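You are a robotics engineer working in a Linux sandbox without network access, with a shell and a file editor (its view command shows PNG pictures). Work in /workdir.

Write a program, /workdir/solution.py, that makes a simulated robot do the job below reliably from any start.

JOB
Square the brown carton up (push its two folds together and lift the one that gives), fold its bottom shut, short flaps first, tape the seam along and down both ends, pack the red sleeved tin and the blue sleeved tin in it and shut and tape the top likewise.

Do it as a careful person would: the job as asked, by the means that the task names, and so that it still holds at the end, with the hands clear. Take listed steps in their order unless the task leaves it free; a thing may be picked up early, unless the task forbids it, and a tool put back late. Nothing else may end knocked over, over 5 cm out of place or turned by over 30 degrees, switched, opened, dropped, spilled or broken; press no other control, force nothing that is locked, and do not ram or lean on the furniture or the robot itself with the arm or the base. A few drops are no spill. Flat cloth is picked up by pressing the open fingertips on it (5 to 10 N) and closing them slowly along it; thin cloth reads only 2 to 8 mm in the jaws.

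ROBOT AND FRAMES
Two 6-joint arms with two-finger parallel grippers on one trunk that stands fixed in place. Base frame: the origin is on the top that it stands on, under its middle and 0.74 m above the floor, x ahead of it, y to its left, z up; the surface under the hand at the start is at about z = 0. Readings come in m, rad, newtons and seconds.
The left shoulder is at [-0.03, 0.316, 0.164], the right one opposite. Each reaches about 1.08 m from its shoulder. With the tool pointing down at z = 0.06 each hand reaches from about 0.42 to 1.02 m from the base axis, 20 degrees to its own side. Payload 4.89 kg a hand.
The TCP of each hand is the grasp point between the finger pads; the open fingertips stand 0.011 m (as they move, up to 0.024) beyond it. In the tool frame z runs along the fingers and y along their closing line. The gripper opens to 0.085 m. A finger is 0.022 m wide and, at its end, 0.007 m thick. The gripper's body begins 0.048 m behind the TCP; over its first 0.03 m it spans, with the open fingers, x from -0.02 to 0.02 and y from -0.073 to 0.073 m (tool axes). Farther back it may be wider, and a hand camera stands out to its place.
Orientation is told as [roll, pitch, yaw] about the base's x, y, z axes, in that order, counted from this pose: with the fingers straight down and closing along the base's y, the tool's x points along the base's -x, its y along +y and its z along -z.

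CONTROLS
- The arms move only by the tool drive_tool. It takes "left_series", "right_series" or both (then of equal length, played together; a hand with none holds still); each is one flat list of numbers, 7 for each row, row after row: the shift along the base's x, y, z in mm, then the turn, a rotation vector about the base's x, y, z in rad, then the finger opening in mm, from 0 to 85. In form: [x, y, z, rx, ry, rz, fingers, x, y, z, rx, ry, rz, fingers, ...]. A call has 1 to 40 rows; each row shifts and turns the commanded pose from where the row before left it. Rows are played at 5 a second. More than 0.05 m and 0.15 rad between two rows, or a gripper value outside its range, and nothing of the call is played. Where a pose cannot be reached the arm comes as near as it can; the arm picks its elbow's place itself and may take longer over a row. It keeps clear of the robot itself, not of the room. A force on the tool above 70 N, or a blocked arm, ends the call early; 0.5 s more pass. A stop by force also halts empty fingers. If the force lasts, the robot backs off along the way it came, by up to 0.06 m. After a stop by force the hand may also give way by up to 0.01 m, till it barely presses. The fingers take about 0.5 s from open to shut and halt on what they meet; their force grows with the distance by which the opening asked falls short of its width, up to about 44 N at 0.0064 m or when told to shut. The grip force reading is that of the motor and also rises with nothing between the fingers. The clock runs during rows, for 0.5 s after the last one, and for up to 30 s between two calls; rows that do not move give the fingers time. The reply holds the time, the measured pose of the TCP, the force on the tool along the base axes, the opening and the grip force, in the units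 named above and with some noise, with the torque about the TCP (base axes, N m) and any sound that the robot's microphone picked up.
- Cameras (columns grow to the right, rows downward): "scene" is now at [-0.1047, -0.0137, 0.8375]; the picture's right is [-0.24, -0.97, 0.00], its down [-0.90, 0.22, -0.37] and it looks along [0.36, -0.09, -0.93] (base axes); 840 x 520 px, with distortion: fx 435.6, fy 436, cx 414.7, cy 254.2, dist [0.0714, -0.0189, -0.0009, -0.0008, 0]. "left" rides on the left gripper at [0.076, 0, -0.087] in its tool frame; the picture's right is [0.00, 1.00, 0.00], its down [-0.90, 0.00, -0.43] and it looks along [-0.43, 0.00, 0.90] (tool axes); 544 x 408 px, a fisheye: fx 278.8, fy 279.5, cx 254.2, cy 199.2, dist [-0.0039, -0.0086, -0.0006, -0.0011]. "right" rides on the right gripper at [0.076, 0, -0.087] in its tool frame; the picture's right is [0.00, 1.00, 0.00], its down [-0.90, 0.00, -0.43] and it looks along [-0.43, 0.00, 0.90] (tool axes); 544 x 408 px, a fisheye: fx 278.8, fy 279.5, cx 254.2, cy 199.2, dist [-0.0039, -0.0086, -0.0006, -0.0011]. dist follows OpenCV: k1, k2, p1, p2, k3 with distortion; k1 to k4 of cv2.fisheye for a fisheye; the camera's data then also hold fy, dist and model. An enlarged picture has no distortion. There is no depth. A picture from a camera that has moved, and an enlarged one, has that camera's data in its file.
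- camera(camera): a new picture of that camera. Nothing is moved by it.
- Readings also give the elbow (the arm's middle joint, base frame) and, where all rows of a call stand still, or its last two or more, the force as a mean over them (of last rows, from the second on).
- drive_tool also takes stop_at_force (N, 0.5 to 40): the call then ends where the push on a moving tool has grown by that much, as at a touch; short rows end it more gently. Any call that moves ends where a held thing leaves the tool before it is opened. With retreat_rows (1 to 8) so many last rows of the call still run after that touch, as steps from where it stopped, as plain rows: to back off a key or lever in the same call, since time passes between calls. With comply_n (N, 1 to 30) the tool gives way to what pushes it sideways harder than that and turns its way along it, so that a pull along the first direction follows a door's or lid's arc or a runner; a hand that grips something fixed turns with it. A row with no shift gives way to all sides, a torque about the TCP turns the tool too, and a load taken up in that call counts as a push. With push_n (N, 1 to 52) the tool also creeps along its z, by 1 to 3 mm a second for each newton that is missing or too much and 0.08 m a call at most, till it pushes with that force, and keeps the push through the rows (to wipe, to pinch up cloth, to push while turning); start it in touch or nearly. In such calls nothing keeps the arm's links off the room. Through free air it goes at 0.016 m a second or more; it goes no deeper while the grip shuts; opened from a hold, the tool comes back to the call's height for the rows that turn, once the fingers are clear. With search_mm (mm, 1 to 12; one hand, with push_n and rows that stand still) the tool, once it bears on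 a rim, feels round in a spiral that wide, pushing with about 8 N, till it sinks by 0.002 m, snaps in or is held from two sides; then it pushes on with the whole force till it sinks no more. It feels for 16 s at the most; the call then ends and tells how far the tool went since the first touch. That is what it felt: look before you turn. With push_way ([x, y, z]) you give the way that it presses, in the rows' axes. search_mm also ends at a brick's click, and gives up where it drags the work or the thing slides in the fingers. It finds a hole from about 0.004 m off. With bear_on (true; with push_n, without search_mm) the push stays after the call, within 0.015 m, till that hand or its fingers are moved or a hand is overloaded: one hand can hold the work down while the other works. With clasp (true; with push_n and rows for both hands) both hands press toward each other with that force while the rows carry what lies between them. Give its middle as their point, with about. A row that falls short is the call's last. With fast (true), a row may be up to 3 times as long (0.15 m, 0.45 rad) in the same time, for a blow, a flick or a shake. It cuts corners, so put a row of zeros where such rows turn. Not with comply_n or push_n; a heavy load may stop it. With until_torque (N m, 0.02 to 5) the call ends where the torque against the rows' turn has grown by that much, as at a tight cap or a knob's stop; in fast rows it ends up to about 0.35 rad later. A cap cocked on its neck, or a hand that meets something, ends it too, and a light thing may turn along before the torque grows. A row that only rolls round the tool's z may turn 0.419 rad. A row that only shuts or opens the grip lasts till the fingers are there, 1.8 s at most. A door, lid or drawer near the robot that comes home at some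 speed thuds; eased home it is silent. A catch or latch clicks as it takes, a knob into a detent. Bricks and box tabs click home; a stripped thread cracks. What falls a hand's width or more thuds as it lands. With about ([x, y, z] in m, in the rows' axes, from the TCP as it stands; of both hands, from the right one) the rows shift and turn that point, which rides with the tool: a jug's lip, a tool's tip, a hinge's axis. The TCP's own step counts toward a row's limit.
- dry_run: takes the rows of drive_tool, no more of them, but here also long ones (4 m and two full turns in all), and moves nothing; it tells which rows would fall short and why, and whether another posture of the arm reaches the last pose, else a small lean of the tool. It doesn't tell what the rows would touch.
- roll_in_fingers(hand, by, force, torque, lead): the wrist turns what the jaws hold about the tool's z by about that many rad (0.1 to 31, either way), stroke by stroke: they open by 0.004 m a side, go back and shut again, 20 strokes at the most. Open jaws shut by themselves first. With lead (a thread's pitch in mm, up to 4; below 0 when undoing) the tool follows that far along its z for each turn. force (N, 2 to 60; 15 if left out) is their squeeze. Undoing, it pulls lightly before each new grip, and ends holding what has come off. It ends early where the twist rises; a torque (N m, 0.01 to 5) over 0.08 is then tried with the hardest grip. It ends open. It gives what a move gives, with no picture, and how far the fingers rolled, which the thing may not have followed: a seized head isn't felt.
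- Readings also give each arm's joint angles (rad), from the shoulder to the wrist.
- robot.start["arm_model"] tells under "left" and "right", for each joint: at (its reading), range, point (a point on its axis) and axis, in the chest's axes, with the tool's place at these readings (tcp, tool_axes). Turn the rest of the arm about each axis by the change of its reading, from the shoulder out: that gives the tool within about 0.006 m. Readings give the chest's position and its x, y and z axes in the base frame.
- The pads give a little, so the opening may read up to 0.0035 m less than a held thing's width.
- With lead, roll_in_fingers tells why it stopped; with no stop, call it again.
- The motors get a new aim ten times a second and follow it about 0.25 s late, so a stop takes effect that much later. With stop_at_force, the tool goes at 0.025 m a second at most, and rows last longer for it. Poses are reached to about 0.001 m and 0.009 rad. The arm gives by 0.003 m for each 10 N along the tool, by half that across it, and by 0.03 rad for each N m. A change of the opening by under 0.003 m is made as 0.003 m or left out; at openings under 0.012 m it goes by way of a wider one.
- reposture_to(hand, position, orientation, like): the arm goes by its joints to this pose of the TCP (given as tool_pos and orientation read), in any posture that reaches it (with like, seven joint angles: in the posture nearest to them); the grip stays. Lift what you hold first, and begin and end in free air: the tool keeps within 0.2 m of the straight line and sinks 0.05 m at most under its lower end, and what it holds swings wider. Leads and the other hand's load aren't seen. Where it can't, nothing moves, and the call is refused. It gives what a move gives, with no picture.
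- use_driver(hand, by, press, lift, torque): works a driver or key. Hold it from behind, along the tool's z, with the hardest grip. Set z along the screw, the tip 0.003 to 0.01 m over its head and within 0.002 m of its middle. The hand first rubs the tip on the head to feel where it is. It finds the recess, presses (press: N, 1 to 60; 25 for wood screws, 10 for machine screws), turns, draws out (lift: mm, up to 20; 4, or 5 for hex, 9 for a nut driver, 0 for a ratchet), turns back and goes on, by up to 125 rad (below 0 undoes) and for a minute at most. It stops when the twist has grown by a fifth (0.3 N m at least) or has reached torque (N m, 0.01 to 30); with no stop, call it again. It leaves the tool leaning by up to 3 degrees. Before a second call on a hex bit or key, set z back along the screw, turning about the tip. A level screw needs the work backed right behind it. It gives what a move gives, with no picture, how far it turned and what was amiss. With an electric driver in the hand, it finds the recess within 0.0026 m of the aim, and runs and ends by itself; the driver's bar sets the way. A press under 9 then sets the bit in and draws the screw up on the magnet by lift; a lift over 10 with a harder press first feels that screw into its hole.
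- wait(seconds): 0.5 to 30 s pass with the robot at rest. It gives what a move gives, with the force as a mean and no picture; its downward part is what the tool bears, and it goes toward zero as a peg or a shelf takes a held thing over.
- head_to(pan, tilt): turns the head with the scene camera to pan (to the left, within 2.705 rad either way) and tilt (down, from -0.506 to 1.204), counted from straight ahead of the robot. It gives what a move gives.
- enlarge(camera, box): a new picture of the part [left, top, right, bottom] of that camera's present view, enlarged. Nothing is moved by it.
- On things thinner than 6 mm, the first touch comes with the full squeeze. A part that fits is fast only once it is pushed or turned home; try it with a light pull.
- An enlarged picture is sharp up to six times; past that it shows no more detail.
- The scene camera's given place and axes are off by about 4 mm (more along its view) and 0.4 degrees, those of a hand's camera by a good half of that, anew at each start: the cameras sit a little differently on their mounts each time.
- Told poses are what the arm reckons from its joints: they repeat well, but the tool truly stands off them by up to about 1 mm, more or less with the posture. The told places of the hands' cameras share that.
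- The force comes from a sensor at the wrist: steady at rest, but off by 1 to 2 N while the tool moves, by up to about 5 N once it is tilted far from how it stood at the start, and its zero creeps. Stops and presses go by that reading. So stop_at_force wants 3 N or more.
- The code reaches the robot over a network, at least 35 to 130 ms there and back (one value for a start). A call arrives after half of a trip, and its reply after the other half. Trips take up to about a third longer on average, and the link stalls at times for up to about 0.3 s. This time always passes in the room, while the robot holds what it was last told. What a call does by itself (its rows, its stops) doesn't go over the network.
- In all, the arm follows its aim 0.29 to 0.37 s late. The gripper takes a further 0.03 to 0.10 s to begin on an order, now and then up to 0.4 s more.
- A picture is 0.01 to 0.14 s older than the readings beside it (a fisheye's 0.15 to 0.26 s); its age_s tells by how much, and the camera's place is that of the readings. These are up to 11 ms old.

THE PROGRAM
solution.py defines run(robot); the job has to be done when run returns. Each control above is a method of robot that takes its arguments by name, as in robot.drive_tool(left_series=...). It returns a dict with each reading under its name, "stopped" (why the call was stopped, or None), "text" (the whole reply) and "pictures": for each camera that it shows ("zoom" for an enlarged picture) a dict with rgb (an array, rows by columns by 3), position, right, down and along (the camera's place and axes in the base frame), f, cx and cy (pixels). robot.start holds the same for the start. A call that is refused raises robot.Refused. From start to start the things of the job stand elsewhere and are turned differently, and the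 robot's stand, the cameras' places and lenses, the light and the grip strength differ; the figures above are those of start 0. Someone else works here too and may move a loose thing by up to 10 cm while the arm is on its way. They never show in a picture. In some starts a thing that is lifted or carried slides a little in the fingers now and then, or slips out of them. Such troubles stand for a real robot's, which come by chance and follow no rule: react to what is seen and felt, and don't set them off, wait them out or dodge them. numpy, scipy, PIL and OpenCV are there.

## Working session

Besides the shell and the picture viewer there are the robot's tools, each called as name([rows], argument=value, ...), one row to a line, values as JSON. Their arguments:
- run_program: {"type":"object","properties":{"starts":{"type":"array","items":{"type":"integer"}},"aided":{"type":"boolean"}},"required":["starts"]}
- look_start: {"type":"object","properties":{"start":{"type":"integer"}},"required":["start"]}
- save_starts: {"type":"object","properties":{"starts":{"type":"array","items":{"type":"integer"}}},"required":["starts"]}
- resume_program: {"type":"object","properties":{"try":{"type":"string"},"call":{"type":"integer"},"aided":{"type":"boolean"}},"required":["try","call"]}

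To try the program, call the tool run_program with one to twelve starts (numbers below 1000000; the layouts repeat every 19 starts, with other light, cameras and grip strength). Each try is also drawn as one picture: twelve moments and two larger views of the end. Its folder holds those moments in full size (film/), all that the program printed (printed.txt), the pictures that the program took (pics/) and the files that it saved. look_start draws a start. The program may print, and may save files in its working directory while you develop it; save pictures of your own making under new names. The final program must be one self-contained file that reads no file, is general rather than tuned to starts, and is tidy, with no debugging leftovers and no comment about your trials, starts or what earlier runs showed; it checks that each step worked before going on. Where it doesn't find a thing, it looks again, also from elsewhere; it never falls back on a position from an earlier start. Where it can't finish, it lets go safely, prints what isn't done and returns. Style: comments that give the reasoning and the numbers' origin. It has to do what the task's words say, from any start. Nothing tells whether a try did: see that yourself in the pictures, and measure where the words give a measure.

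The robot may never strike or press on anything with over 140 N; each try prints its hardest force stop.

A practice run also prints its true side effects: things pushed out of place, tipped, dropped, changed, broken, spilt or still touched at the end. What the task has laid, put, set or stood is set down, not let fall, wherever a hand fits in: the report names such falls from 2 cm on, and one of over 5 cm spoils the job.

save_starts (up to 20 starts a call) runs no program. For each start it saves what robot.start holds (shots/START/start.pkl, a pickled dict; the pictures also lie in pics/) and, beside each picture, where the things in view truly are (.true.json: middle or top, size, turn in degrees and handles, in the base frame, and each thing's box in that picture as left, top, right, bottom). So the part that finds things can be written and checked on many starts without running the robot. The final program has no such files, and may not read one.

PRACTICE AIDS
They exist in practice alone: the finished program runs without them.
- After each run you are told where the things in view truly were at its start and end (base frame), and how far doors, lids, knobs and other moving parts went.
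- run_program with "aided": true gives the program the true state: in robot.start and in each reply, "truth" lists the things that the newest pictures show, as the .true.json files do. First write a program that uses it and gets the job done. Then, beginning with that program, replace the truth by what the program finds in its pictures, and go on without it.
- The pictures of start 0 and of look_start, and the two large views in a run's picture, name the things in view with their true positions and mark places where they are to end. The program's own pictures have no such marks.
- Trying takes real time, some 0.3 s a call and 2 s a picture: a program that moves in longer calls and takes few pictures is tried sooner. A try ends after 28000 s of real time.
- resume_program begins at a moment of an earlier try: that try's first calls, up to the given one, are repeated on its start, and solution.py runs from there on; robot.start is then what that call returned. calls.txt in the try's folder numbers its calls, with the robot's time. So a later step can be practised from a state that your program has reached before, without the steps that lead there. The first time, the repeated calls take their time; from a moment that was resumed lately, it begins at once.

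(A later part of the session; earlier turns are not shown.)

```bash
cd /workdir; cat dev/kmock.py; cat dev/kall.sh; cat /tmp/b3.py
```

```text
# kinematic mock of the whole job on true layouts: kmock.py K [K..]
import sys,time,pickle,io,contextlib,traceback
sys.path.insert(0,'/workdir/dev')
import lay, xlib
src=''.join(open('/workdir/src/'+f).read() for f in('a_geo.py','b_arm.py','c_things.py','e_job.py'))
S=type(sys)('S'); exec(compile(src,'SRC','exec'),S.__dict__); import numpy as np
open('/tmp/SRC.py','w').write(src)
def true_map(k):
    dy,dx,th,B=lay.layout(k)
    P=np.stack(list(np.meshgrid(*[S.MAP_LOW[i]+S.MAP_STEP*np.arange(S.MAP_SHAPE[i]) for i in(0,1)],indexing='ij'))+[np.zeros(S.MAP_SHAPE)+0.003],-1)
    d=np.min([xlib.sdf(P,*b) for n,b in B.items()]+[P[...,1]-(dy-0.8),P[...,0]+0.12-dx],0)
    return np.maximum(d,0),{n:[B[n]] for n in('leaf','leaf2','wall')},th
class Rob:
    def __init__(s,k):
        s.d=pickle.load(open(f'/workdir/shots/{k}/start.pkl','rb')); s.t=0; s.n=0; s.low=[]
        s.q={h:xlib.qof(s.d,h) for h in('left','right')}; s.M={h:xlib.fk(h,s.q[h]) for h in s.q}; s.w={h:0.085 for h in s.q}; s.start=s.reply(); s.held={}
    def reply(s):
        r=dict(s.d,text='',stopped=None,heard='rip snap')
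        for h in s.q: r[h+'_tool_pos']=list(s.M[h][:3,3]); r[h+'_orientation']=xlib.rpy(s.M[h]); r[h+'_joint angles']=xlib.q7(s.q[h]); r[h+'_grip_width']=s.w[h]
        return r
    def drive_tool(s,left_series=None,right_series=None,**kw):
        ser={h:np.reshape(v,(-1,7)) for h,v in(('left',left_series),('right',right_series)) if v is not None}; s.n+=1; s.t+=0.6; worst=(9,)
        for i in range(len(list(ser.values())[0])):
            s.t+=max(0.2,max(np.linalg.norm(v[i,:3]) for v in ser.values())/25*('stop_at_force' in kw))
            for h,v in ser.items():
                assert np.linalg.norm(v[i,:3])<=50 and np.linalg.norm(v[i,3:6])<=0.15 and 0<=v[i,6]<=85,v[i]
                s.M[h]=xlib.T(s.M[h][:3,3]+v[i,:3]/1000,xlib.Rot.from_rotvec(v[i,3:6]).as_matrix()@s.M[h][:3,:3]); s.w[h]=max(v[i,6]/1000,s.held.get(h,0))
                if v[i,6]>0: s.held.pop(h,0)
                q=xlib.ik(h,s.M[h]); c=xlib.clear(h,q,s.q['left' if h=='right' else 'right'],s.w[h])
                if np.abs(q-s.q[h]).max()>0.7: c=(-0.4,'jump%d'%np.abs(q-s.q[h]).argmax())
                s.q[h]=q; worst=min(worst,c+(h,))
        if worst[0]<0: s.low.append((s.step,[f.name for f in traceback.extract_stack() if f.filename=='SRC'][-3:-1],worst))
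        return s.reply()
    def wait(s,seconds): s.t+=seconds; return s.reply()
def go(k,seed=None):
    """seed: also move one thing by 10 cm at a random approach"""
    rob=Rob(k); places,bench,clutter=pickle.load(open('/workdir/dev/surv/%d.pkl'%k,'rb')); tall={'bench':bench}
    rng=np.random.default_rng(seed); when=[-1 if seed is None else rng.integers(0,24) if seed>=100 else seed]; notes=[]
    def disturb(name):
        when[0]-=1
        if when[0]!=-1: return
        c=job.cell
        for _ in range(500):
            a=rng.random()*6.283; step=np.array([[0.095*np.cos(a),0.095*np.sin(a),rng.uniform(-20,20)]])
            f0=job.box.frame if name=='box' else job.places[name]; mid=S.pose(S.X*S.FLAT_MIDDLE*(name=='carton')); f=S.shifted(f0@mid,step)[0]@np.linalg.inv(mid)
            pts=job.box.points() if name=='box' else S.CARTON_POINTS if name=='carton' else S.BALLS[name]
            if job.plan.floor_room([f],pts,[name]).min()>0.012:
                notes.append('MOVED %s in "%s" to %s'%(name,rob.step,np.round(f[:2,3],2).tolist()))
                if name=='box': job.set_box(job.box.but(frame=f))
                else: job.set_place(name,f)
                return f
    class Eyes:
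        def __init__(s,cell): s.cell=cell
        def survey(s):
            c=s.cell; c.blocks.update(tall); c.clutter=clutter
            c.drive({a:[S.raised(a.aim,0.42-a.aim[2,3])] for a in c.arms}); c.fold_back(*c.arms)
            return places
        def loose_thing(s,name,places,arm):
            job.set_place(name,places[name]); f=disturb(name)
            if f is None: rob.held[arm.side]=0.022 if name=='gun' else 0.057
            return places[name] if f is None else f
        def grip_on_gun(s,a,g): return g
    rooms={}
    if not hasattr(S.Cell,'begin0'): S.Cell.begin0=S.Cell.begin; S.Cell.grip0=S.Cell.grip; S.Cell.drive0=S.Cell.drive
    def begin(c,*m,**k): rooms[rob.step]=min(rooms.get(rob.step,1),*[x.room for x in m]); S.Cell.begin0(c,*m,**k)
    def grip(c,arm,op):
        fr=traceback.extract_stack()[-2].name
        if op==0 and fr=='pick': rob.held[arm.side]=0.022 if arm.opening<0.06 else 0.057
        if op==0 and fr=='pinch': rob.held[arm.side]=0.0036
        S.Cell.grip0(c,arm,op)
    def drive(c,paths,*a,**k):
        S.Cell.drive0(c,paths,*a,**k); fr=[f for f in traceback.extract_stack() if f.filename=='SRC']
        f=next((f for f in fr if f.name in('roll','square')),None)
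        if f:   # forces as if in touch
            n=drive.count[f.lineno]=drive.count.get(f.lineno,0); line=src.split('\n')[f.lineno-1]
            if 'pair, 2, 3' in line or 'squeeze, -' in line: c.right.force=c.right.force+8*S.unit((c.right.tool-c.left.tool)[:3,3])
    drive.count={}
    S.Cell.begin=begin; S.Cell.grip=grip; S.Cell.drive=drive; S.Eyes=Eyes; S.Cell.press=lambda *a: None
    def check(j):
        if traceback.extract_stack()[-2].name!='let_go' and disturb('box' if j.box else 'carton') is not None: raise S.Trouble('moved')
    def look(j):
        j.packed|=set(j.missing())
        if j.box:
            j.forget('carton'); b=j.box
            if j.shapes and j.shapes[0].folded[2]>max(40,b.folded[2]+5): b=j.shapes[0]
            j.set_box(b)
            if b.folded[2]>80:
                try: j.cell.begin(j.plan.peeking(b))
                except S.Trouble: notes.append('nopeek')
                j.set_box(S.Box(b.frame,b.shut+(b.upper_end,)))
        j.cell.fold_back(*j.cell.arms)
    S.Job.check_in_place=check; S.Job.look_around=look
    if not hasattr(S.Planner,'sliding0'): S.Planner.sliding0=S.Planner.sliding
    def sliding(p,*a):
        r=S.Planner.sliding0(p,*a)
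        if not r or len(r)>8: notes.append('gunway%d'%len(r or []))
        return r
    S.Planner.sliding=sliding; S.print=lambda m: notes.append(m[30:-1]) if 'moved' not in m and 'not where' not in m else None
    job=S.Job(rob); t0=time.time(); out=''
    try:
        for what,step in [('survey',job.survey),('plan',job.choose_sites)]+[(s[0],S.partial(job.accomplish,s[1:])) for s in job.steps()]:
            rob.step=what
            cache='/tmp/plan%d.pkl'%k; keys='taping_site turning_site sense squaring_site slide gun_spot reserved'.split()
            if what=='plan' and seed is not None: job.__dict__.update(pickle.load(open(cache,'rb'))); continue
            step()
            if what=='plan':
                pickle.dump({x:getattr(job,x) for x in keys},open(cache,'wb')); P=lambda f: np.round(S.table_place(f),2).tolist()
                out+=' W%s S%s T%s%+d gun%s %.0fs'%(P(job.taping_site),P(job.squaring_site)+[job.slide],P(job.turning_site),job.sense,P(job.gun_spot),time.time()-t0)
        res='OK'
    except Exception as e:
        res='FAIL %s: %r %s'%(what,e,[(f.name,f.lineno) for f in traceback.extract_tb(e.__traceback__) if f.filename=='SRC'][-3:])
    go.job=job
    print(k,'' if seed is None else seed,res,'sim %.0f cpu %.0f'%(rob.t,time.time()-t0),out.replace(', ',','),list(dict.fromkeys(notes)) or '',{k[-12:]:round(v*1000) for k,v in rooms.items() if v<0.006} or '',rob.low[:1] or '',flush=True)
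if __name__=='__main__':
    for k in sys.argv[1:]: go(*map(int,k.split(':')))
#!/bin/bash
cd /workdir; L=${@:-0 1 3 4 5 6 7 8 9 10 11 12 13 14 15 16 17 18}
echo $L | tr ' ' '\n' | OMP_NUM_THREADS=1 xargs -P2 -n1 python dev/kmock.py 2>&1 | sort -n | sed 's/np.float64//g' | cut -c1-${W:-400}
import sys; sys.path.insert(0,'dev')
from see import *
def zooms(r):
    for l,D,f in shots(r):
        if l['cam']=='zoom' and l.get('box'): yield l,D,f
truthf={'stand':(0,0,0,0)}
A=list(zooms('runs/056_start48'))
F=[None,(0,0,0,0),(0,0,0,0),(0,0,0,0),(65,65,0,0),(65,65,52,52),(90,90,90,90)]
for (l,D,f),fo in zip(A,F):
    if fo is None: continue
    p=picture_of(l,D); b=box_of(l['box']).but(folded=fo); b,s=S.fit_box(p,b,(0.018,7)); print(f[-12:],l['step'],fo,'%.3f'%s)
    for k in range(4):
        if k<2 and fo[2]>30: continue
        ang=list(range(-12,91,3)); sc=[];n=[]
        for a in ang:
            x=b.but(folded=fo[:k]+(a,)+fo[k+1:]); o=S.box_outline(x,p); sc.append(o.score(p,x.frame[None],0.003)[0]); n.append(o.pieces)
        sc=np.array(sc); n=np.array(n); ang=np.array(ang); near=abs(ang-fo[k])<=10
        print('   ',k,*['c%s: %d/%d m%.2f'%(c,ang[near][v[near].argmax()],ang[~near][v[~near].argmax()],v[near].max()-v[~near].max()) for c,v in((0.33,(sc-0.33)*n),(0.5,(sc-0.5)*n),('mean',sc*n.mean()))],n.min(),n.max())
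print('hand pictures')
for l,D,f in shots('runs/052_start48'):
    if l['cam'] in('left','right') and l.get('box') and not l['step'].startswith('fetch'):
        p=picture_of(l,D); b=S.Box(np.array(l['box'][0]),tuple(l['box'][1]))
        if l['step']=='long flaps': b=b.but(folded=(65,65,0,0))
        if l['step'].startswith('tape'): b=b.but(folded=(65,65,52,52))
        def ev(b):
            g,s=S.fit_box(p,b,(0.006,2)); o=S.box_outline(g,p); n=(p.sample(S.apply(g.frame,o.groups[0][1][0].reshape(-1,3)),0.002)[1].reshape(-1,4).min(1)>0.95).sum()
            return '%.2f(%d/%d seen %.2f)'%(s,n,o.pieces,(s*o.pieces-0.33*(o.pieces-n))/max(n,1))
        print(f[-13:],l['step'][:12],ev(b),'off',*[ev(b.but(frame=S.shifted(b.frame,np.array([d]))[0])) for d in([.09,0,10],[0,.09,-10],[-.06,-.06,0])])
```

```bash
cd /workdir; grep -E 'drag_carton|carton \(|press|sites|TROUBLE|rooms' runs/056_start51/log.txt | cut -c1-170 | tail -50; grep -E 'drag_carton|  carton \(|sites' runs/056_start48/log.txt | cut -c1-170 | head -20
```

```text
  rooms [22]
  find carton (281 -217 -113.7) 0.45 true (281 -216 -113.0)
  again carton (281 -217 -113.7) 0.45 was (278 -215 -112.7) true (281 -216 -113.0)
36 accomplish:2153/drag_carton:1889 t=97 |r p[263,-252,24] F[0.3,0.1,0.4] M[-0.04,0.04,0.0] w85.1
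37 _press:2247/press:517 t=99 |r p[263,-252,23] F[-3.6,-0.5,15.3] M[-0.17,0.18,-0.03] w85.5
38 _press:2247/press:517 t=100 |r p[263,-252,23] F[-3.4,-0.5,15.3] M[-0.17,0.19,-0.02] w85.5
39 _press:2247/press:517 t=102 |r p[263,-252,23] F[-2.2,-1.1,18.9] M[-0.19,0.24,-0.03] w85.5
40 accomplish:2153/drag_carton:1893 t=108 |r p[211,-97,22] F[4.5,-1.9,10.6] M[0.02,-0.22,-0.04] w87.3
41 accomplish:2153/drag_carton:1894 t=109 |r p[209,-98,54] F[0.1,-0.1,-0.7] M[0.0,0.02,-0.03] w85.1 STOP stopped in row 3 (right hand): the held thing left the tool; the 
42 accomplish:2153/drag_carton:1894 t=110 |r p[208,-97,82] F[0.1,0.2,-0.6] M[-0.02,0.03,-0.03] w85.1
  find carton (205 -62 -74.1) 0.49 true (206 -64 -74.0)
  again carton (205 -62 -74.1) 0.49 was (194 -60 -68.0) true (206 -64 -74.0)
  carton (204 -63 -73.5) true (206 -64 -74.0)
  rooms [45]
  find carton (200 -63 -73.5) 0.44 true (206 -64 -74.0)
  again carton (201 -63 -73.2) 0.44 was (204 -63 -73.5) true (206 -64 -74.0)
48 accomplish:2153/drag_carton:1889 t=124 |r p[216,-101,24] F[0.7,0.2,0.4] M[-0.02,0.11,0.01] w85.1
49 _press:2247/press:517 t=126 |r p[216,-100,23] F[-1.9,-1.4,12.4] M[-0.19,0.09,-0.01] w85.5
50 _press:2247/press:517 t=127 |r p[216,-100,23] F[-2.5,-2.2,18.2] M[-0.24,0.16,-0.03] w85.5
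51 accomplish:2153/drag_carton:1893 t=130 |r p[211,-97,22] F[2.6,-4.9,13.9] M[-0.21,-0.04,-0.06] w86.9
52 accomplish:2153/drag_carton:1894 t=131 |r p[209,-97,59] F[0.3,0.2,-0.1] M[-0.04,0.05,-0.02] w85.1 STOP stopped in row 3 (right hand): the held thing left the tool; the
53 accomplish:2153/drag_carton:1894 t=132 |r p[208,-98,82] F[0.3,0.0,-0.5] M[0.0,0.06,-0.03] w85.1
  find carton (204 -61 -73.5) 0.49 true (205 -63 -73.0)
  again carton (201 -63 -73.0) 0.47 was (194 -60 -68.0) true (205 -63 -73.0)
  carton (202 -63 -73.2) true (205 -63 -73.0)
  rooms [45]
  find carton (200 -62 -73.0) 0.44 true (205 -63 -73.0)
  again carton (208 -62 -74.4) 0.43 was (202 -63 -73.2) true (205 -63 -73.0)
59 accomplish:2153/drag_carton:1889 t=146 |r p[214,-101,24] F[0.2,0.5,0.0] M[-0.07,0.04,-0.01] w85.1
60 _press:2247/press:517 t=148 |r p[215,-101,23] F[-2.0,-0.9,13.5] M[-0.1,-0.01,-0.05] w85.5
61 _press:2247/press:517 t=150 |r p[215,-101,23] F[-0.4,-3.0,17.4] M[-0.16,-0.02,-0.03] w85.5
62 accomplish:2153/drag_carton:1893 t=152 |r p[211,-97,22] F[2.7,-3.5,14.4] M[-0.1,0.0,-0.15] w86.6
63 accomplish:2153/drag_carton:1894 t=154 |r p[209,-98,62] F[0.2,0.0,-0.4] M[-0.01,0.05,-0.02] w85.1 STOP stopped in row 3 (right hand): the held thing left the tool; the
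64 accomplish:2153/drag_carton:1894 t=155 |r p[208,-97,82] F[0.6,0.2,-0.7] M[-0.04,0.1,-0.01] w85.1
  find carton (203 -61 -73.4) 0.49 true (204 -63 -73.0)
  again carton (203 -61 -73.3) 0.49 was (194 -60 -68.0) true (204 -63 -73.0)
  carton (202 -62 -72.9) true (204 -63 -73.0)
  rooms [45]
  find carton (199 -61 -72.0) 0.44 true (204 -63 -73.0)
  again carton (199 -62 -72.5) 0.44 was (202 -62 -72.9) true (204 -63 -73.0)
70 accomplish:2153/drag_carton:1889 t=169 |r p[214,-100,24] F[0.7,0.3,0.0] M[-0.03,0.1,0.0] w85.1
71 _press:2247/press:517 t=171 |r p[214,-100,24] F[-2.4,-1.7,14.2] M[-0.22,0.13,0.01] w85.5
72 _press:2247/press:517 t=172 |r p[214,-100,23] F[-2.2,-1.1,15.9] M[-0.18,0.04,-0.09] w85.5
73 accomplish:2153/drag_carton:1893 t=175 |r p[210,-98,23] F[1.6,-2.9,14.0] M[-0.16,-0.05,-0.19] w86.6
74 accomplish:2153/drag_carton:1894 t=176 |r p[208,-97,58] F[0.1,0.2,-0.4] M[-0.04,0.05,-0.02] w85.1 STOP stopped in row 3 (right hand): the held thing left the tool; the
75 accomplish:2153/drag_carton:1894 t=177 |r p[208,-98,82] F[0.6,0.0,-0.6] M[-0.01,0.11,-0.02] w85.1
  find carton (199 -62 -72.1) 0.49 true (203 -62 -73.0)
  again carton (203 -61 -73.0) 0.49 was (194 -60 -68.0) true (203 -62 -73.0)
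  carton (201 -62 -72.5) true (203 -62 -73.0)
  !!TROUBLE ('it did not work in 4 tries',) 
  sites W (290 -4 45.0) T (290 -4 45.0) 1 S (303 80 -83.0) 0.08 gun (280 -240 165.0)
  carton (331 19 -93.8) true (331 18 -94.0)
24 accomplish:2153/drag_carton:1889 t=58 |l p[330,-21,24] F[-0.3,0.2,0.6] M[0.01,-0.05,0.0] w85.1
27 accomplish:2153/drag_carton:1893 t=65 |l p[309,38,21] F[0.4,-4.3,10.7] M[-0.08,-0.04,-0.06] w87.4
28 accomplish:2153/drag_carton:1894 t=66 |l p[308,40,58] F[-0.2,0.1,0.0] M[0.0,0.01,-0.01] w85.1 STOP stopped in row 3 (left hand): the held thing left the tool; the comm
29 accomplish:2153/drag_carton:1894 t=67 |l p[308,41,82] F[-0.5,0.6,-0.2] M[-0.05,-0.05,-0.03] w85.1
  carton (312 69 -88.1) true (312 68 -88.0)
```

```bash
cd /workdir; grep -E '^(STEP|  )|check_in_place' runs/056_start48/log.txt | grep -vE 'roller|  find (gun|red|blue|carton)|again' | cut -c1-150 | head -70
```

```text
STEP 0 survey real 0
STEP 1 plan real 13
  sites W (290 -4 45.0) T (290 -4 45.0) 1 S (303 80 -83.0) 0.08 gun (280 -240 165.0)
STEP 2 square the carton real 20
  rooms [21]
  carton (331 19 -93.8) true (331 18 -94.0)
  rooms [45]
23 check_in_place:1751/glance:1110 t=57 camera scene
  carton (312 69 -88.1) true (312 68 -88.0)
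  rooms [14, 14]
35 check_in_place:1751/glance:1110 t=80 camera scene
  find_box (313 -10 -87.2) up0 [0, 0, 0, 0] a90 err(-1 -2 0.8) 0.72
  find_box (313 -10 -87.1) up0 [0, 0, 0, 0] a90 err(-1 -2 0.9) 0.72
  BOX (314 -10 -88.2) up0 [0, 0, 0, 0] a90 err(0 -2 -0.2) 
STEP 3 stand it bottom up real 167
  rooms [25, 25]
55 check_in_place:1751/glance:1110 t=139 camera scene
  find_box (313 -10 -87.4) up0 [0, 0, 0, 0] a90 err(-1 -2 0.6) 0.71
  find_box (300 -1 -84.9) up-1 [0, 0, 0, 0] a90 err(0 -3 -2.9) 0.74
  BOX (304 -2 -84.4) up-1 [0, 0, 0, 0] a90 err(4 -4 -2.4) lb=0 rb=-0
STEP 4 fold the bottom's short flaps real 200
  rooms [45]
67 check_in_place:1751/glance:1110 t=166 camera scene
  find_box (301 -1 -85.9) up-1 [0, 0, 0, 0] a90 err(1 -3 -3.9) 0.58
  find_box (290 -5 -134.5) up-1 [0, 0, 0, 0] a90 err(-2 -2 0.5) 0.71
  BOX (289 -5 -135.1) up-1 [0, 0, 0, -3] a90 err(-3 -2 -0.1) bb=0 fb=-0 lb=0 rb=-0
  rooms [23]
  find_box (290 -6 -135.6) up-1 [0, 0, 0, -3] a90 err(-2 -3 -0.6) 0.72
  BOX (289 -5 -135.2) up-1 [0, 0, 0, -3] a90 err(-3 -2 -0.2) bb=0 fb=-0 lb=0 rb=-0
  rooms [24, 24]
92 check_in_place:1751/glance:1110 t=229 camera scene
  find_box (289 -6 -135.5) up-1 [0, 0, 0, -3] a90 err(-3 -3 -0.5) 0.65
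  find_box (291 -6 -136.2) up-1 [65, 65, 0, 0] a90 err(0 -3 -0.2) 0.67
  BOX (289 -5 -135.6) up-1 [72, 63, 0, -3] a90 err(-2 -2 0.4) bb=0 fb=-0
STEP 5 fold the bottom's long flaps real 281
  rooms [30, 30]
103 check_in_place:1751/glance:1110 t=265 camera scene
  find_box (288 -4 -135.1) up-1 [72, 63, 0, -3] a90 err(-3 -1 0.9) 0.60
  rooms [45]
  rooms [18]
  find_box (290 -6 -136.7) up-1 [72, 63, 52, 52] a90 err(-0 -2 0.3) 0.66
  BOX (288 -5 -136.6) up-1 [72, 63, 54, 51] a90 err(-1 -1 0.4) 
STEP 6 tape the bottom real 382
  rooms [15]
  rooms [26]
142 check_in_place:1751/glance:1110 t=363 camera scene
  find_box (392 -106 -97.7) up-1 [72, 63, 54, 51] a90 err(102 -102 39.3) 0.46
  rooms [45]
  find_box (291 -5 -136.3) up-1 [90, 90, 90, 90] a90 err(1 -2 0.7) 0.58
  BOX (290 -4 -136.2) up-1 [90, 90, 72, 63] a90 err(0 -1 0.8) 
  rooms [15]
  rooms [25]
197 check_in_place:1751/glance:1110 t=502 camera scene
  find_box (390 -104 -107.5) up-1 [90, 90, 72, 63] a90 err(100 -101 29.5) 0.45
  rooms [45]
  find_box (290 -5 -136.2) up-1 [90, 90, 72, 63] a90 err(-0 -3 0.8) 0.65
  BOX (290 -4 -136.3) up-1 [90, 90, 27, 63] a90 err(-0 -2 0.7) 
  rooms [15]
  rooms [25]
252 check_in_place:1751/glance:1110 t=637 camera scene
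  find_box (392 -105 -106.6) up-1 [90, 90, 27, 63] a90 err(102 -103 30.4) 0.45
  rooms [45]
  find_box (289 -5 -136.0) up-1 [90, 90, 27, 63] a90 err(-2 -3 0.0) 0.68
  BOX (290 -4 -136.1) up-1 [90, 90, 27, 63] a90 err(-1 -2 -0.1) 
  rooms [10]
  rooms [25]
307 check_in_place:1751/glance:1110 t=772 camera scene
  find_box (392 -105 -106.3) up-1 [90, 90, 27, 63] a90 err(101 -103 29.7) 0.45
  rooms [45]
  find_box (290 -5 -135.9) up-1 [90, 90, 27, 63] a90 err(-1 -3 0.1) 0.67
```

```bash
cd /workdir; cat > /tmp/e1.py <<'EOF'
exec(open('/tmp/ed1.py').read())
# taped flaps have the outline of a shut end
sub('c_things.py',"""        self.upper_end = round(frame[2, 2])   # 0 while it lies on a wall
""","""        self.upper_end = round(frame[2, 2])   # 0 while it lies on a wall
        self.flat_ends = shut + (self.upper_end,) * (min(folded[2:]) > 80)   # only tape keeps long flaps that far down
""")
sub('c_things.py',"""            if end in self.shut:
                plates""","""            if end in self.flat_ends:
                plates""")
cut('d_see.py','def best_shape(','def shows_tape(','''def best_shape(picture, shape_at, expected, angles):
    """The shape at that angle which meets most edges. It takes a whole piece more to overrule what is expected."""
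    def merit(angle):
        box = shape_at(angle)
        outline = box_outline(box, picture)
        return (outline.score(picture, box.frame[None], 0.003)[0] - 0.5) * outline.pieces - np.clip(abs(angle - expected) / 12, 0, 1) ** 2

    return shape_at(max(angles, key=merit))


def fit_shape(picture, box):
    """The lying box with its walls, or the standing one with its upper flaps, at the angles that they show."""
    if not box.upper_end and not box.shut:
        return best_shape(picture, lambda angle: box.but(angle=angle), box.angle, box.angle + sweep(-8, 8, 1))
    for k in (2, 3, 0, 1) if box.upper_end and box.upper_end not in box.flat_ends else ():
        if k > 1 or max(box.folded[2:]) < 30:   # folded long flaps hide the short ones
            box = best_shape(picture, lambda angle: box.but(folded=box.folded[:k] + (angle,) + box.folded[k + 1:]), box.folded[k], range(-15, 79, 3))
    return box


''')
sub('d_see.py',"sweep(0, 0.85, 0.03)])   # its top is behind the scene camera","sweep(0, 0.6, 0.03)])   # its top is out of the scene camera's view")
sub('d_see.py',"far[1] > max(near[1] + 0.03, FOUND)","far[1] > max(near[1], FOUND) + 0.03")
sub('e_job.py',"""        # Only tape keeps the long flaps from springing back.
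        if min(box.folded[2:]) > 80 and shows_tape(close_up, box, -1, 0):""","""        if box.flat_ends != box.shut and shows_tape(close_up, box, -1, 0):""")
sub('e_job.py',"self.set_box(Box(box.frame, box.shut + (box.upper_end,)))","self.set_box(Box(box.frame, box.flat_ends))")
sub('e_job.py',"if score > BOX_FOUND and not is_near(box.frame, self.box.frame, 0.012, 6):","if score > BOX_FOUND + 0.05 and not is_near(box.frame, self.box.frame, 0.012, 6):")
sub('e_job.py',"""        cell.travel(left, tool(-wall - 0.04, top - LEG, START_TILT))
        grip = self.eyes.grip_on_gun(left, grip)
        self.held["left"] = "gun", grip, spot
        cell.begin(ahead, staying=left)
        self.check_in_place()
        hold_down(ahead)
""","""        cell.begin(ahead)
        self.check_in_place()
        hold_down(ahead)
        cell.travel(left, tool(-wall - 0.04, top - LEG, START_TILT), staying=right)
        grip = self.eyes.grip_on_gun(left, grip)
        self.held["left"] = "gun", grip, spot
""")
sub('e_job.py',"self.shapes, unloaded, cell.heard = [box.but(folded=(90, 90, 90, 90))], left.force, \"\"","""self.shapes = [box.but(folded=box.folded[:2] + (angle, angle)) for angle in (90, 52)]
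        unloaded, cell.heard = left.force, \"\"""")
cut('e_job.py',"            # The fingertips turn it only while","            for share in np.linspace(0, 1, max(5","""            # The fingertips turn it only while it also slides, by 0.4 m a radian; in a tight turn they go round in circles.
            circles = max(0, int(np.ceil((0.4 * np.radians(abs(b - a)[2]) - norm((b - a)[:2])) / (2 * np.pi * 0.01))))
""")
cut('e_job.py','''        """Act on the first stage that''','''            try:
                action()''','''        """Act on the first stage that does not hold and look at the outcome, until the last one holds.

        A preparation that will not come right is left at that: the step may have room all the same.
        """
        tries = Counter()
        while not stages[-1][0]():
            action = next((action for holds, action in stages if tries[action] < TRIES and not holds()), None)
            if action is None:
                raise Trouble(f"it did not work in {TRIES} tries")
            tries[action] += 1
''')
sub('e_job.py',"least_room(*moves_of()) > 0.008","least_room(*moves_of()) > 0.006")
EOF
python /tmp/e1.py
cat > /tmp/v2.py <<'EOF'
import sys; sys.path.insert(0,'dev')
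from see import *
ims=[]
for r in ('runs/056_start48','runs/056_start51'):
    sh=[x for x in shots(r) if x[0]['cam']=='scene']
    l,D,f=sh[-1]; p=picture_of(l,D); ims.append(masked(p,D))
    places={n:np.array(v) for n,v in l['places'].items()}
    for n in places:
        if n!='carton': pl,s=S.find_again(p,n,places); print(n,mm(pl),'%.2f'%s,mm(places[n]))
sheet(ims,2,840)
EOF
OMP_NUM_THREADS=1 python /tmp/v2.py; grep -n "def run" -A3 dev/spy.py | head; grep -n "folded\[2\]" dev/kmock.py
```

```text
blue tin (397 302 30.0) 0.63 (397 302 29.8)
red tin (111 187 -83.8) 0.50 (111 187 -83.7)
gun (276 -242 161.0) 0.67 (276 -242 161.0)
gun (191 -587 -10.4) 0.51 (192 -587 -10.5)
blue tin (40 134 45.2) 0.61 (40 133 45.6)
red tin (-18 220 46.7) 0.53 (-16 218 45.0)
94:def run(robot):
95-    first=0
96-    if globals().get('STATE'):
97-        import base64,zlib
85:            if j.shapes and j.shapes[0].folded[2]>max(40,b.folded[2]+5): b=j.shapes[0]
87:            if b.folded[2]>80:
```

View /workdir/v/a.png

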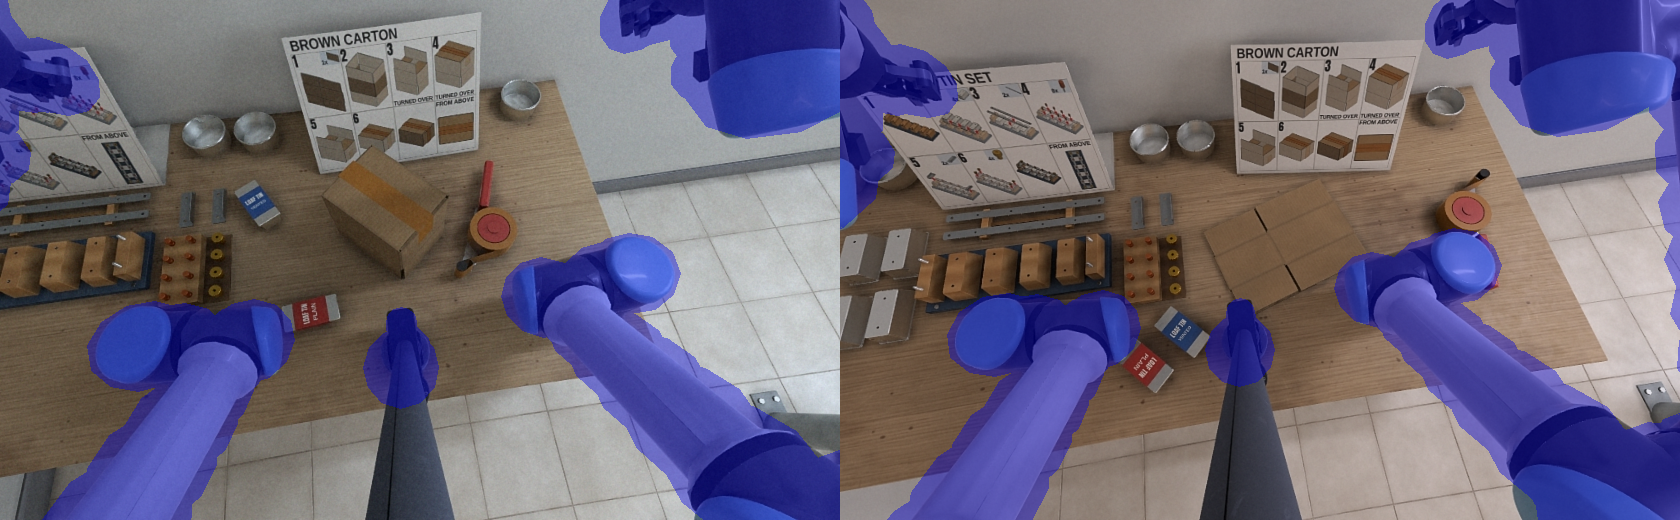

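```bash
cd /workdir; time W=330 dev/kall.sh
```

```text
0  OK sim 825 cpu 38  W[0.32,-0.02,55.0] S[0.28,-0.14,-83.0,0] T[0.33,-0.04,25.0]+1 gun[0.18,-0.2,135.0] 20s ['gunway24', 'gunway32']  
1  OK sim 752 cpu 12  W[0.29,-0.0,45.0] S[0.3,0.14,-100.0,0.08] T[0.29,-0.0,45.0]+1 gun[0.38,-0.38,-120.0] 4s   
3  OK sim 784 cpu 16  W[0.29,-0.0,45.0] S[0.29,-0.04,-76.0,0] T[0.29,-0.0,45.0]+1 gun[0.24,-0.24,165.0] 9s ['gunway24']  
4  OK sim 814 cpu 13  W[0.32,-0.06,35.0] S[0.26,-0.18,-76.0,0] T[0.28,-0.08,25.0]+1 gun[0.24,-0.32,180.0] 6s ['gunway24', 'gunway16']  
5  OK sim 793 cpu 45  W[0.29,-0.1,55.0] S[0.29,-0.18,-90.0,0] T[0.28,-0.08,25.0]+1 gun[0.36,-0.46,-120.0] 36s ['gunway16']  
6  OK sim 834 cpu 54  W[0.29,-0.14,55.0] S[0.28,-0.22,-83.0,0] T[0.26,-0.16,5.0]+1 gun[0.32,-0.48,-135.0] 24s ['gunway0'] {'e the carton': 2, 'it bottom up': 2} 
7  OK sim 810 cpu 18  W[0.32,-0.06,35.0] S[0.33,-0.22,-100.0,-0.04] T[0.28,-0.08,25.0]+1 gun[0.24,-0.32,180.0] 11s ['gunway24']  
8  OK sim 804 cpu 18  W[0.32,-0.06,35.0] S[0.25,-0.16,-68.0,0] T[0.28,-0.08,25.0]+1 gun[0.24,-0.32,180.0] 9s ['gunway24']  
9  OK sim 761 cpu 17  W[0.29,-0.0,45.0] S[0.3,-0.02,-83.0,0] T[0.29,-0.0,45.0]+1 gun[0.18,-0.22,150.0] 9s ['gunway16', 'gunway32']  
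10  OK sim 760 cpu 13  W[0.29,-0.0,45.0] S[0.3,0.08,-83.0,0.08] T[0.29,-0.0,45.0]+1 gun[0.38,-0.38,-120.0] 7s ['gunway16']  
11  OK sim 822 cpu 37  W[0.32,-0.06,35.0] S[0.29,-0.18,-76.0,0] T[0.28,-0.08,25.0]+1 gun[0.32,-0.34,-150.0] 10s ['gunway0']  
12  OK sim 790 cpu 15  W[0.29,-0.0,45.0] S[0.28,-0.08,-76.0,0] T[0.29,-0.0,45.0]+1 gun[0.24,-0.24,165.0] 7s ['gunway24', 'gunway40']  
13  OK sim 833 cpu 56  W[0.32,-0.02,55.0] S[0.19,-0.06,-68.0,0.08] T[0.26,0.0,25.0]+1 gun[0.18,-0.2,150.0] 29s ['gunway0'] {'the box over': 4} [("fold the bottom's long flaps", ['fold_long_flaps', 'play'], (-0.012, 'fingers-Ofingers', 'left'))]
14  OK sim 830 cpu 48  W[0.32,-0.02,55.0] S[0.22,-0.06,-76.0,0.08] T[0.26,0.0,25.0]+1 gun[0.18,-0.2,150.0] 20s ['gunway0', 'gunway56'] {'the box over': 4} 
15  OK sim 791 cpu 15  W[0.29,-0.0,45.0] S[0.26,-0.08,-76.0,0] T[0.29,-0.0,45.0]+1 gun[0.24,-0.24,165.0] 7s ['gunway24']  
16  OK sim 777 cpu 16  W[0.29,-0.0,45.0] S[0.29,-0.04,-83.0,0] T[0.29,-0.0,45.0]+1 gun[0.24,-0.24,165.0] 7s ['gunway24']  
17  OK sim 783 cpu 16  W[0.29,-0.0,45.0] S[0.25,-0.06,-68.0,0] T[0.29,-0.0,45.0]+1 gun[0.24,-0.24,165.0] 7s ['gunway32', 'gunway24']  
18  OK sim 846 cpu 32  W[0.29,-0.0,45.0] S[0.22,-0.12,-76.0,-0.04] T[0.31,-0.04,25.0]+1 gun[0.18,-0.2,150.0] 9s ['gunway0']  
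real	4m17.009s
user	7m49.427s
sys	0m14.279s
```

```bash
cd /workdir; python dev/build.py dev
```

```text
(no output)
```

run_program(starts=[48,51], aided=true)

```text
start 48: the program ran to its end; ended at 968 s after 388 calls; force stops 0; side effects: none; picture: runs/057_start48/film.png
truly, at the start (base frame, m): brown carton middle [0.331, 0.018, 0.002], turned -94.0 degrees; red sleeved tin middle [0.183, 0.247, 0.021], turned 105.0 degrees; brown carton inside top [0.286, 0.021, 0.079], turned -94.0 degrees; blue sleeved tin middle [0.397, 0.302, 0.021], turned -60.0 degrees; leaflet middle [0.584, -0.051, 0.133], turned -88.0 degrees; round pie tin middle [0.62, 0.43, 0.023], turned -90.0 degrees; leaflet middle [0.597, 0.75, 0.133], turned -90.0 degrees; end handle middle [0.425, 0.482, 0.009], turned -90.0 degrees; brown carton back top flap middle [0.41, -0.137, 0.011], turned to 0.0 degrees (shut 90.0, open 0.0); brown carton front top flap middle [0.419, 0.012, 0.002], turned to 0.0 degrees (shut 90.0, open 0.0); brown carton left top flap middle [0.417, 0.038, 0.008], turned to 0.0 degrees (shut 90.0, open 0.0); end handle middle [0.425, 0.407, 0.009], turned -90.0 degrees; tack pin middle [0.324, 0.495, 0.025], turned -90.0 degrees; tack pin middle [0.324, 0.45, 0.025], turned -90.0 degrees; round pie tin middle [0.615, 0.305, 0.023], turned -90.0 degrees; flat strap middle [0.466, 0.75, 0.015], turned -90.0 degrees
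truly, at the end (base frame, m): brown carton middle [0.241, 0.05, 0.052], turned 43.0 degrees
truly, parts that move: brown carton back top flap turns from 90 (shut) to 0 (open) degrees: 0 at the start, 0 to 90.3 on the way, 90.2 at the end; brown carton front top flap turns from 90 (shut) to 0 (open) degrees: 0 at the start, -0.2 to 90.3 on the way, 90.3 at the end; brown carton left top flap turns from 90 (shut) to 0 (open) degrees: 0 at the start, 0 to 115.3 on the way, 90 at the end; brown carton left bottom flap turns from 90 (shut) to 0 (open) degrees: 0 at the start, 0 to 117.2 on the way, 89.7 at the end; brown carton front bottom flap turns from 90 (shut) to 0 (open) degrees: 0 at the start, -0.2 to 90.3 on the way, 90 at the end; brown carton left wall turns from 90 (shut) to 0 (open) degrees: 2 at the start, 2 to 135 on the way, 89.3 at the end; brown carton back bottom flap turns from 90 (shut) to 0 (open) degrees: 0 at the start, -0.1 to 90.3 on the way, 90 at the end; brown carton back wall turns from 90 (shut) to 0 (open) degrees: 178 at the start, 45 to 178 on the way, 90.7 at the end
done
steps 11@279 12@311 13@375 real 1135

start 51: the program ran to its end; ended at 654 s after 267 calls; force stops 0; side effects: order tape gun is still touched; picture: runs/057_start51/film.png
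truly, at the start (base frame, m): brown carton middle [0.281, -0.216, 0.002], turned -113.0 degrees; red sleeved tin middle [0.181, 0.02, 0.021], turned -172.0 degrees; brown carton inside top [0.24, -0.199, 0.079], turned -113.0 degrees; blue sleeved tin middle [0.428, 0.068, 0.021], turned 66.0 degrees; leaflet middle [0.522, -0.263, 0.133], turned -98.0 degrees; round pie tin middle [0.565, 0.055, 0.023], turned -90.0 degrees; brown carton back top flap middle [0.305, -0.389, 0.011], turned to 0.0 degrees (shut 90.0, open 0.0); end handle middle [0.375, 0.157, 0.009], turned -90.0 degrees; round pie tin middle [0.57, 0.18, 0.023], turned -90.0 degrees; brown carton front top flap middle [0.363, -0.251, 0.002], turned to 0.0 degrees (shut 90.0, open 0.0); brown carton left top flap middle [0.369, -0.226, 0.008], turned to 0.0 degrees (shut 90.0, open 0.0); thumb nut middle [0.274, 0.145, 0.018], turned -90.0 degrees; round pie tin middle [0.57, -0.65, 0.023], turned -90.0 degrees; end handle middle [0.375, 0.232, 0.009], turned -90.0 degrees; tack pin middle [0.274, 0.2, 0.025], turned -90.0 degrees; brown carton back wall middle [0.223, -0.355, 0.011], turned to 178.0 degrees (shut 90.0, open 0.0)
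truly, at the end (base frame, m): brown carton middle [0.27, 0.027, 0.127], turned -119.0 degrees; red sleeved tin middle [-0.016, 0.219, 0.021], turned 136.0 degrees; brown carton inside top [0.337, -0.01, 0.171], turned -119.0 degrees; blue sleeved tin middle [0.041, 0.134, 0.021], turned -45.0 degrees; brown carton left bottom flap middle [0.365, 0.043, 0.173], turned to 90.0 degrees (shut 90.0, open 0.0); brown carton front bottom flap middle [0.303, 0.008, 0.177], turned to 90.3 degrees (shut 90.0, open 0.0); brown carton back bottom flap middle [0.367, -0.035, 0.177], turned to 90.3 degrees (shut 90.0, open 0.0); red tape gun middle [0.218, -0.158, 0.258], turned -149.0 degrees; brown carton left wall middle [0.385, 0.076, 0.127], turned to 87.4 degrees (shut 90.0, open 0.0); brown carton back wall middle [0.401, -0.054, 0.127], turned to 92.6 degrees (shut 90.0, open 0.0); brown carton right bottom flap middle [0.305, -0.07, 0.173], turned to 90.0 degrees (shut 90.0, open 0.0); brown carton right wall middle [0.285, -0.102, 0.127], turned to 87.4 degrees (shut 90.0, open 0.0); brown carton back top flap middle [0.4, -0.053, 0.038], turned to 1.6 degrees (shut 90.0, open 0.0); brown carton front top flap middle [0.27, 0.027, 0.038], turned to -0.3 degrees (shut 90.0, open 0.0); brown carton right top flap middle [0.285, -0.102, 0.042], turned to 0.0 degrees (shut 90.0, open 0.0); thumb nut middle [0.274, 0.145, 0.018], turned -90.0 degrees
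truly, parts that move: brown carton back top flap turns from 90 (shut) to 0 (open) degrees: 0 at the start, -0.4 to 2.2 on the way, 1.6 at the end; brown carton front top flap turns from 90 (shut) to 0 (open) degrees: 0 at the start, -0.3 to 1.4 on the way, -0.3 at the end; brown carton left top flap turns from 90 (shut) to 0 (open) degrees: 0 at the start, 0 to 0 on the way, 0 at the end; brown carton back wall turns from 90 (shut) to 0 (open) degrees: 178 at the start, 45 to 178 on the way, 92.6 at the end; brown carton left bottom flap turns from 90 (shut) to 0 (open) degrees: 0 at the start, 0 to 115.6 on the way, 90 at the end; brown carton front bottom flap turns from 90 (shut) to 0 (open) degrees: 0 at the start, -1.5 to 90.3 on the way, 90.3 at the end; brown carton left wall turns from 90 (shut) to 0 (open) degrees: 2 at the start, 2 to 135 on the way, 87.4 at the end; brown carton back bottom flap turns from 90 (shut) to 0 (open) degrees: 0 at the start, -1.5 to 90.3 on the way, 90.3 at the end
Letting go and looking again: a move was stopped (stopped in row 9 (left hand): the force on the tool changed by as much as was asked; the commanded pose now lies on the row's line, as far along as the tool got).
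Letting go and looking again: no room to take the box by a flap.
Letting go and looking again: no room to take the box by a flap.
Letting go and looking again: no room to take the box by a flap.
Letting go and looking again: no room to take the box by a flap.
Letting go and looking again: the left arm fell short.
GAVE UP in 6 tape the bottom : the right arm fell short [('accomplish', 2162), ('let_go', 1774), ('withdraw', 535), ('drive', 496)]
steps 4@100 5@137 6@167 real 754
```

```bash
cd /workdir; grep -E '^(STEP|  )' runs/057_start48/log.txt | grep -vE 'roller|  find (gun|red|blue|carton)|rooms' | cut -c1-170 | sed -n '14,100p'
```

```text
  find_box (305 -3 -84.7) up-1 [0, 0, 0, 0] a90 err(5 -6 -2.7) 0.74
  BOX (307 -2 -85.3) up-1 [0, 0, 0, 0] a90 err(7 -5 -3.3) lb=0 rb=-0
STEP 4 fold the bottom's short flaps real 148
  find_box (299 0 -85.3) up-1 [0, 0, 0, 0] a90 err(-1 -3 -3.3) 0.57
  find_box (288 -6 -134.5) up-1 [0, 0, 0, 0] a90 err(-4 -3 0.5) 0.71
  BOX (288 -5 -134.9) up-1 [0, 0, 0, -3] a90 err(-4 -2 0.1) bb=0 fb=-0 lb=0 rb=-0
  again gun (294 -322 -11.0) 0.46 was (297 -318 -11.6) true (293 -316 -11.0)
  find_box (288 -6 -134.7) up-1 [0, 0, 0, -3] a90 err(-4 -3 0.3) 0.71
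  BOX (288 -5 -134.9) up-1 [0, 0, 0, -3] a90 err(-4 -2 0.1) bb=0 fb=-0 lb=0 rb=-0
  find_box (290 -5 -134.6) up-1 [0, 0, 0, -3] a90 err(-2 -2 0.4) 0.65
  find_box (290 -6 -135.9) up-1 [65, 65, 0, 0] a90 err(-1 -3 0.1) 0.67
  BOX (288 -5 -135.6) up-1 [69, 63, 0, -3] a90 err(-3 -2 0.4) bb=0 fb=-0
STEP 5 fold the bottom's long flaps real 250
  find_box (289 -4 -135.7) up-1 [69, 63, 0, -3] a90 err(-2 -1 0.3) 0.59
  find_box (289 -4 -136.4) up-1 [69, 63, 52, 52] a90 err(0 -1 0.6) 0.64
  BOX (288 -4 -137.0) up-1 [69, 63, 54, 51] a90 err(-2 -2 -0.0) 
STEP 6 tape the bottom real 364
  again gun (380 -379 -119.0) 0.48 was (383 -380 -120.0) true (383 -376 -120.0)
  find_box (289 -4 -136.8) up-1 [69, 63, 54, 51] a90 err(-1 -2 0.2) 0.59
  find_box (287 -4 -136.7) up-1 [69, 63, 90, 90] a90 err(-2 -2 0.3) 0.67
  BOX (287 -4 -136.9) up-1 [69, 63, 90, 90] a90 err(-2 -2 0.1) 
  TAPE (-1, 0) True
  TAPE (1,) True
STEP 7 turn the box over real 566
  find_box (287 -4 -136.4) up-1 [0, 0, 0, 0] a90 err(-2 -2 0.6) 0.64
  find_box (287 -7 134.8) up0 [0, 0, 0, 0] a90 err(-0 0 -0.2) 0.68
  BOX (288 -7 135.7) up0 [0, 0, 0, 0] a90 err(0 1 0.7) lt=0
  find_box (286 -7 134.9) up0 [0, 0, 0, 0] a90 err(-1 0 -0.1) 0.64
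  find_box (290 -5 44.6) up1 [0, 0, 0, 0] a90 err(-0 -1 0.6) 0.74
  BOX (290 -5 44.8) up1 [0, 0, 0, 0] a90 err(-0 -1 0.8) 
STEP 8 pack the red tin real 616
  again red tin (111 184 -88.0) 0.49 was (114 185 -88.6) true (114 185 92.0)
  find_box (290 -4 45.4) up1 [0, 0, 0, 0] a90 err(-0 0 1.4) 0.61
  TINS IN {'red tin'} [('red ', [0.35, -0.019, 0.028], -47.0), ('blue', [0.397, 0.302, 0.021], -60.0)]
  find_box (296 -6 43.0) up1 [0, 0, 0, 0] a90 err(2 1 -0.0) 0.72
  BOX (295 -8 43.5) up1 [0, 0, 0, 0] a90 err(1 -1 0.5) 
STEP 9 pack the blue tin real 649
  again blue tin (398 299 30.0) 0.46 was (397 303 30.0) true (397 302 30.0)
  find_box (295 -7 44.4) up1 [0, 0, 0, 0] a90 err(1 0 1.4) 0.62
  TINS IN {'blue tin'} [('red ', [0.35, -0.019, 0.028], -47.0), ('blue', [0.257, -0.019, 0.028], -46.0)]
  find_box (294 -8 43.5) up1 [0, 0, 0, 0] a90 err(0 -1 0.5) 0.74
  BOX (295 -8 43.5) up1 [0, 0, 0, 0] a90 err(1 -1 0.5) 
STEP 10 fold the top's short flaps real 682
  find_box (294 -8 42.9) up1 [0, 0, 0, 0] a90 err(-0 -1 -0.1) 0.66
  find_box (295 -7 42.8) up1 [0, 0, 0, 0] a90 err(1 1 -0.2) 0.68
  BOX (295 -8 42.5) up1 [0, 78, 0, 0] a90 err(1 0 -0.5) 
  find_box (292 -8 43.2) up1 [0, 78, 0, 0] a90 err(-2 0 0.2) 0.63
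  find_box (293 -7 43.1) up1 [0, 78, 0, 0] a90 err(-1 1 0.1) 0.70
  BOX (294 -8 43.6) up1 [66, 78, 3, 0] a90 err(0 0 0.6) 
STEP 11 fold the top's long flaps real 738
  find_box (294 -6 43.5) up1 [66, 78, 3, 0] a90 err(0 2 0.5) 0.59
  find_box (293 -6 43.5) up1 [66, 78, 52, 52] a90 err(-0 -0 0.5) 0.67
  BOX (292 -6 43.8) up1 [66, 78, 54, 51] a90 err(-1 -0 0.8) 
STEP 12 tape the top real 841
  again gun (381 -378 -119.5) 0.47 was (384 -378 -121.0) true (385 -374 -120.0)
  find_box (293 -6 43.7) up1 [66, 78, 54, 51] a90 err(-1 0 0.7) 0.61
  find_box (293 -5 43.8) up1 [66, 78, 90, 90] a90 err(-1 1 0.8) 0.67
  BOX (293 -5 43.0) up1 [66, 78, 90, 90] a90 err(-1 1 -0.0) 
  TAPE (-1, 0) True
  TAPE (1,) True
STEP 13 put the tape gun back real 1105
  again gun (382 -373 -120.4) 0.47 was (385 -378 -120.9) true (385 -375 -121.0)
  find_box (294 -5 43.3) up1 [0, 0, 0, 0] a90 err(-0 1 0.3) 0.67
  BOX (293 -5 43.0) up1 [0, 0, 0, 0] a90 err(-1 1 0.0) 
```

View /workdir/runs/057_start48/film.png

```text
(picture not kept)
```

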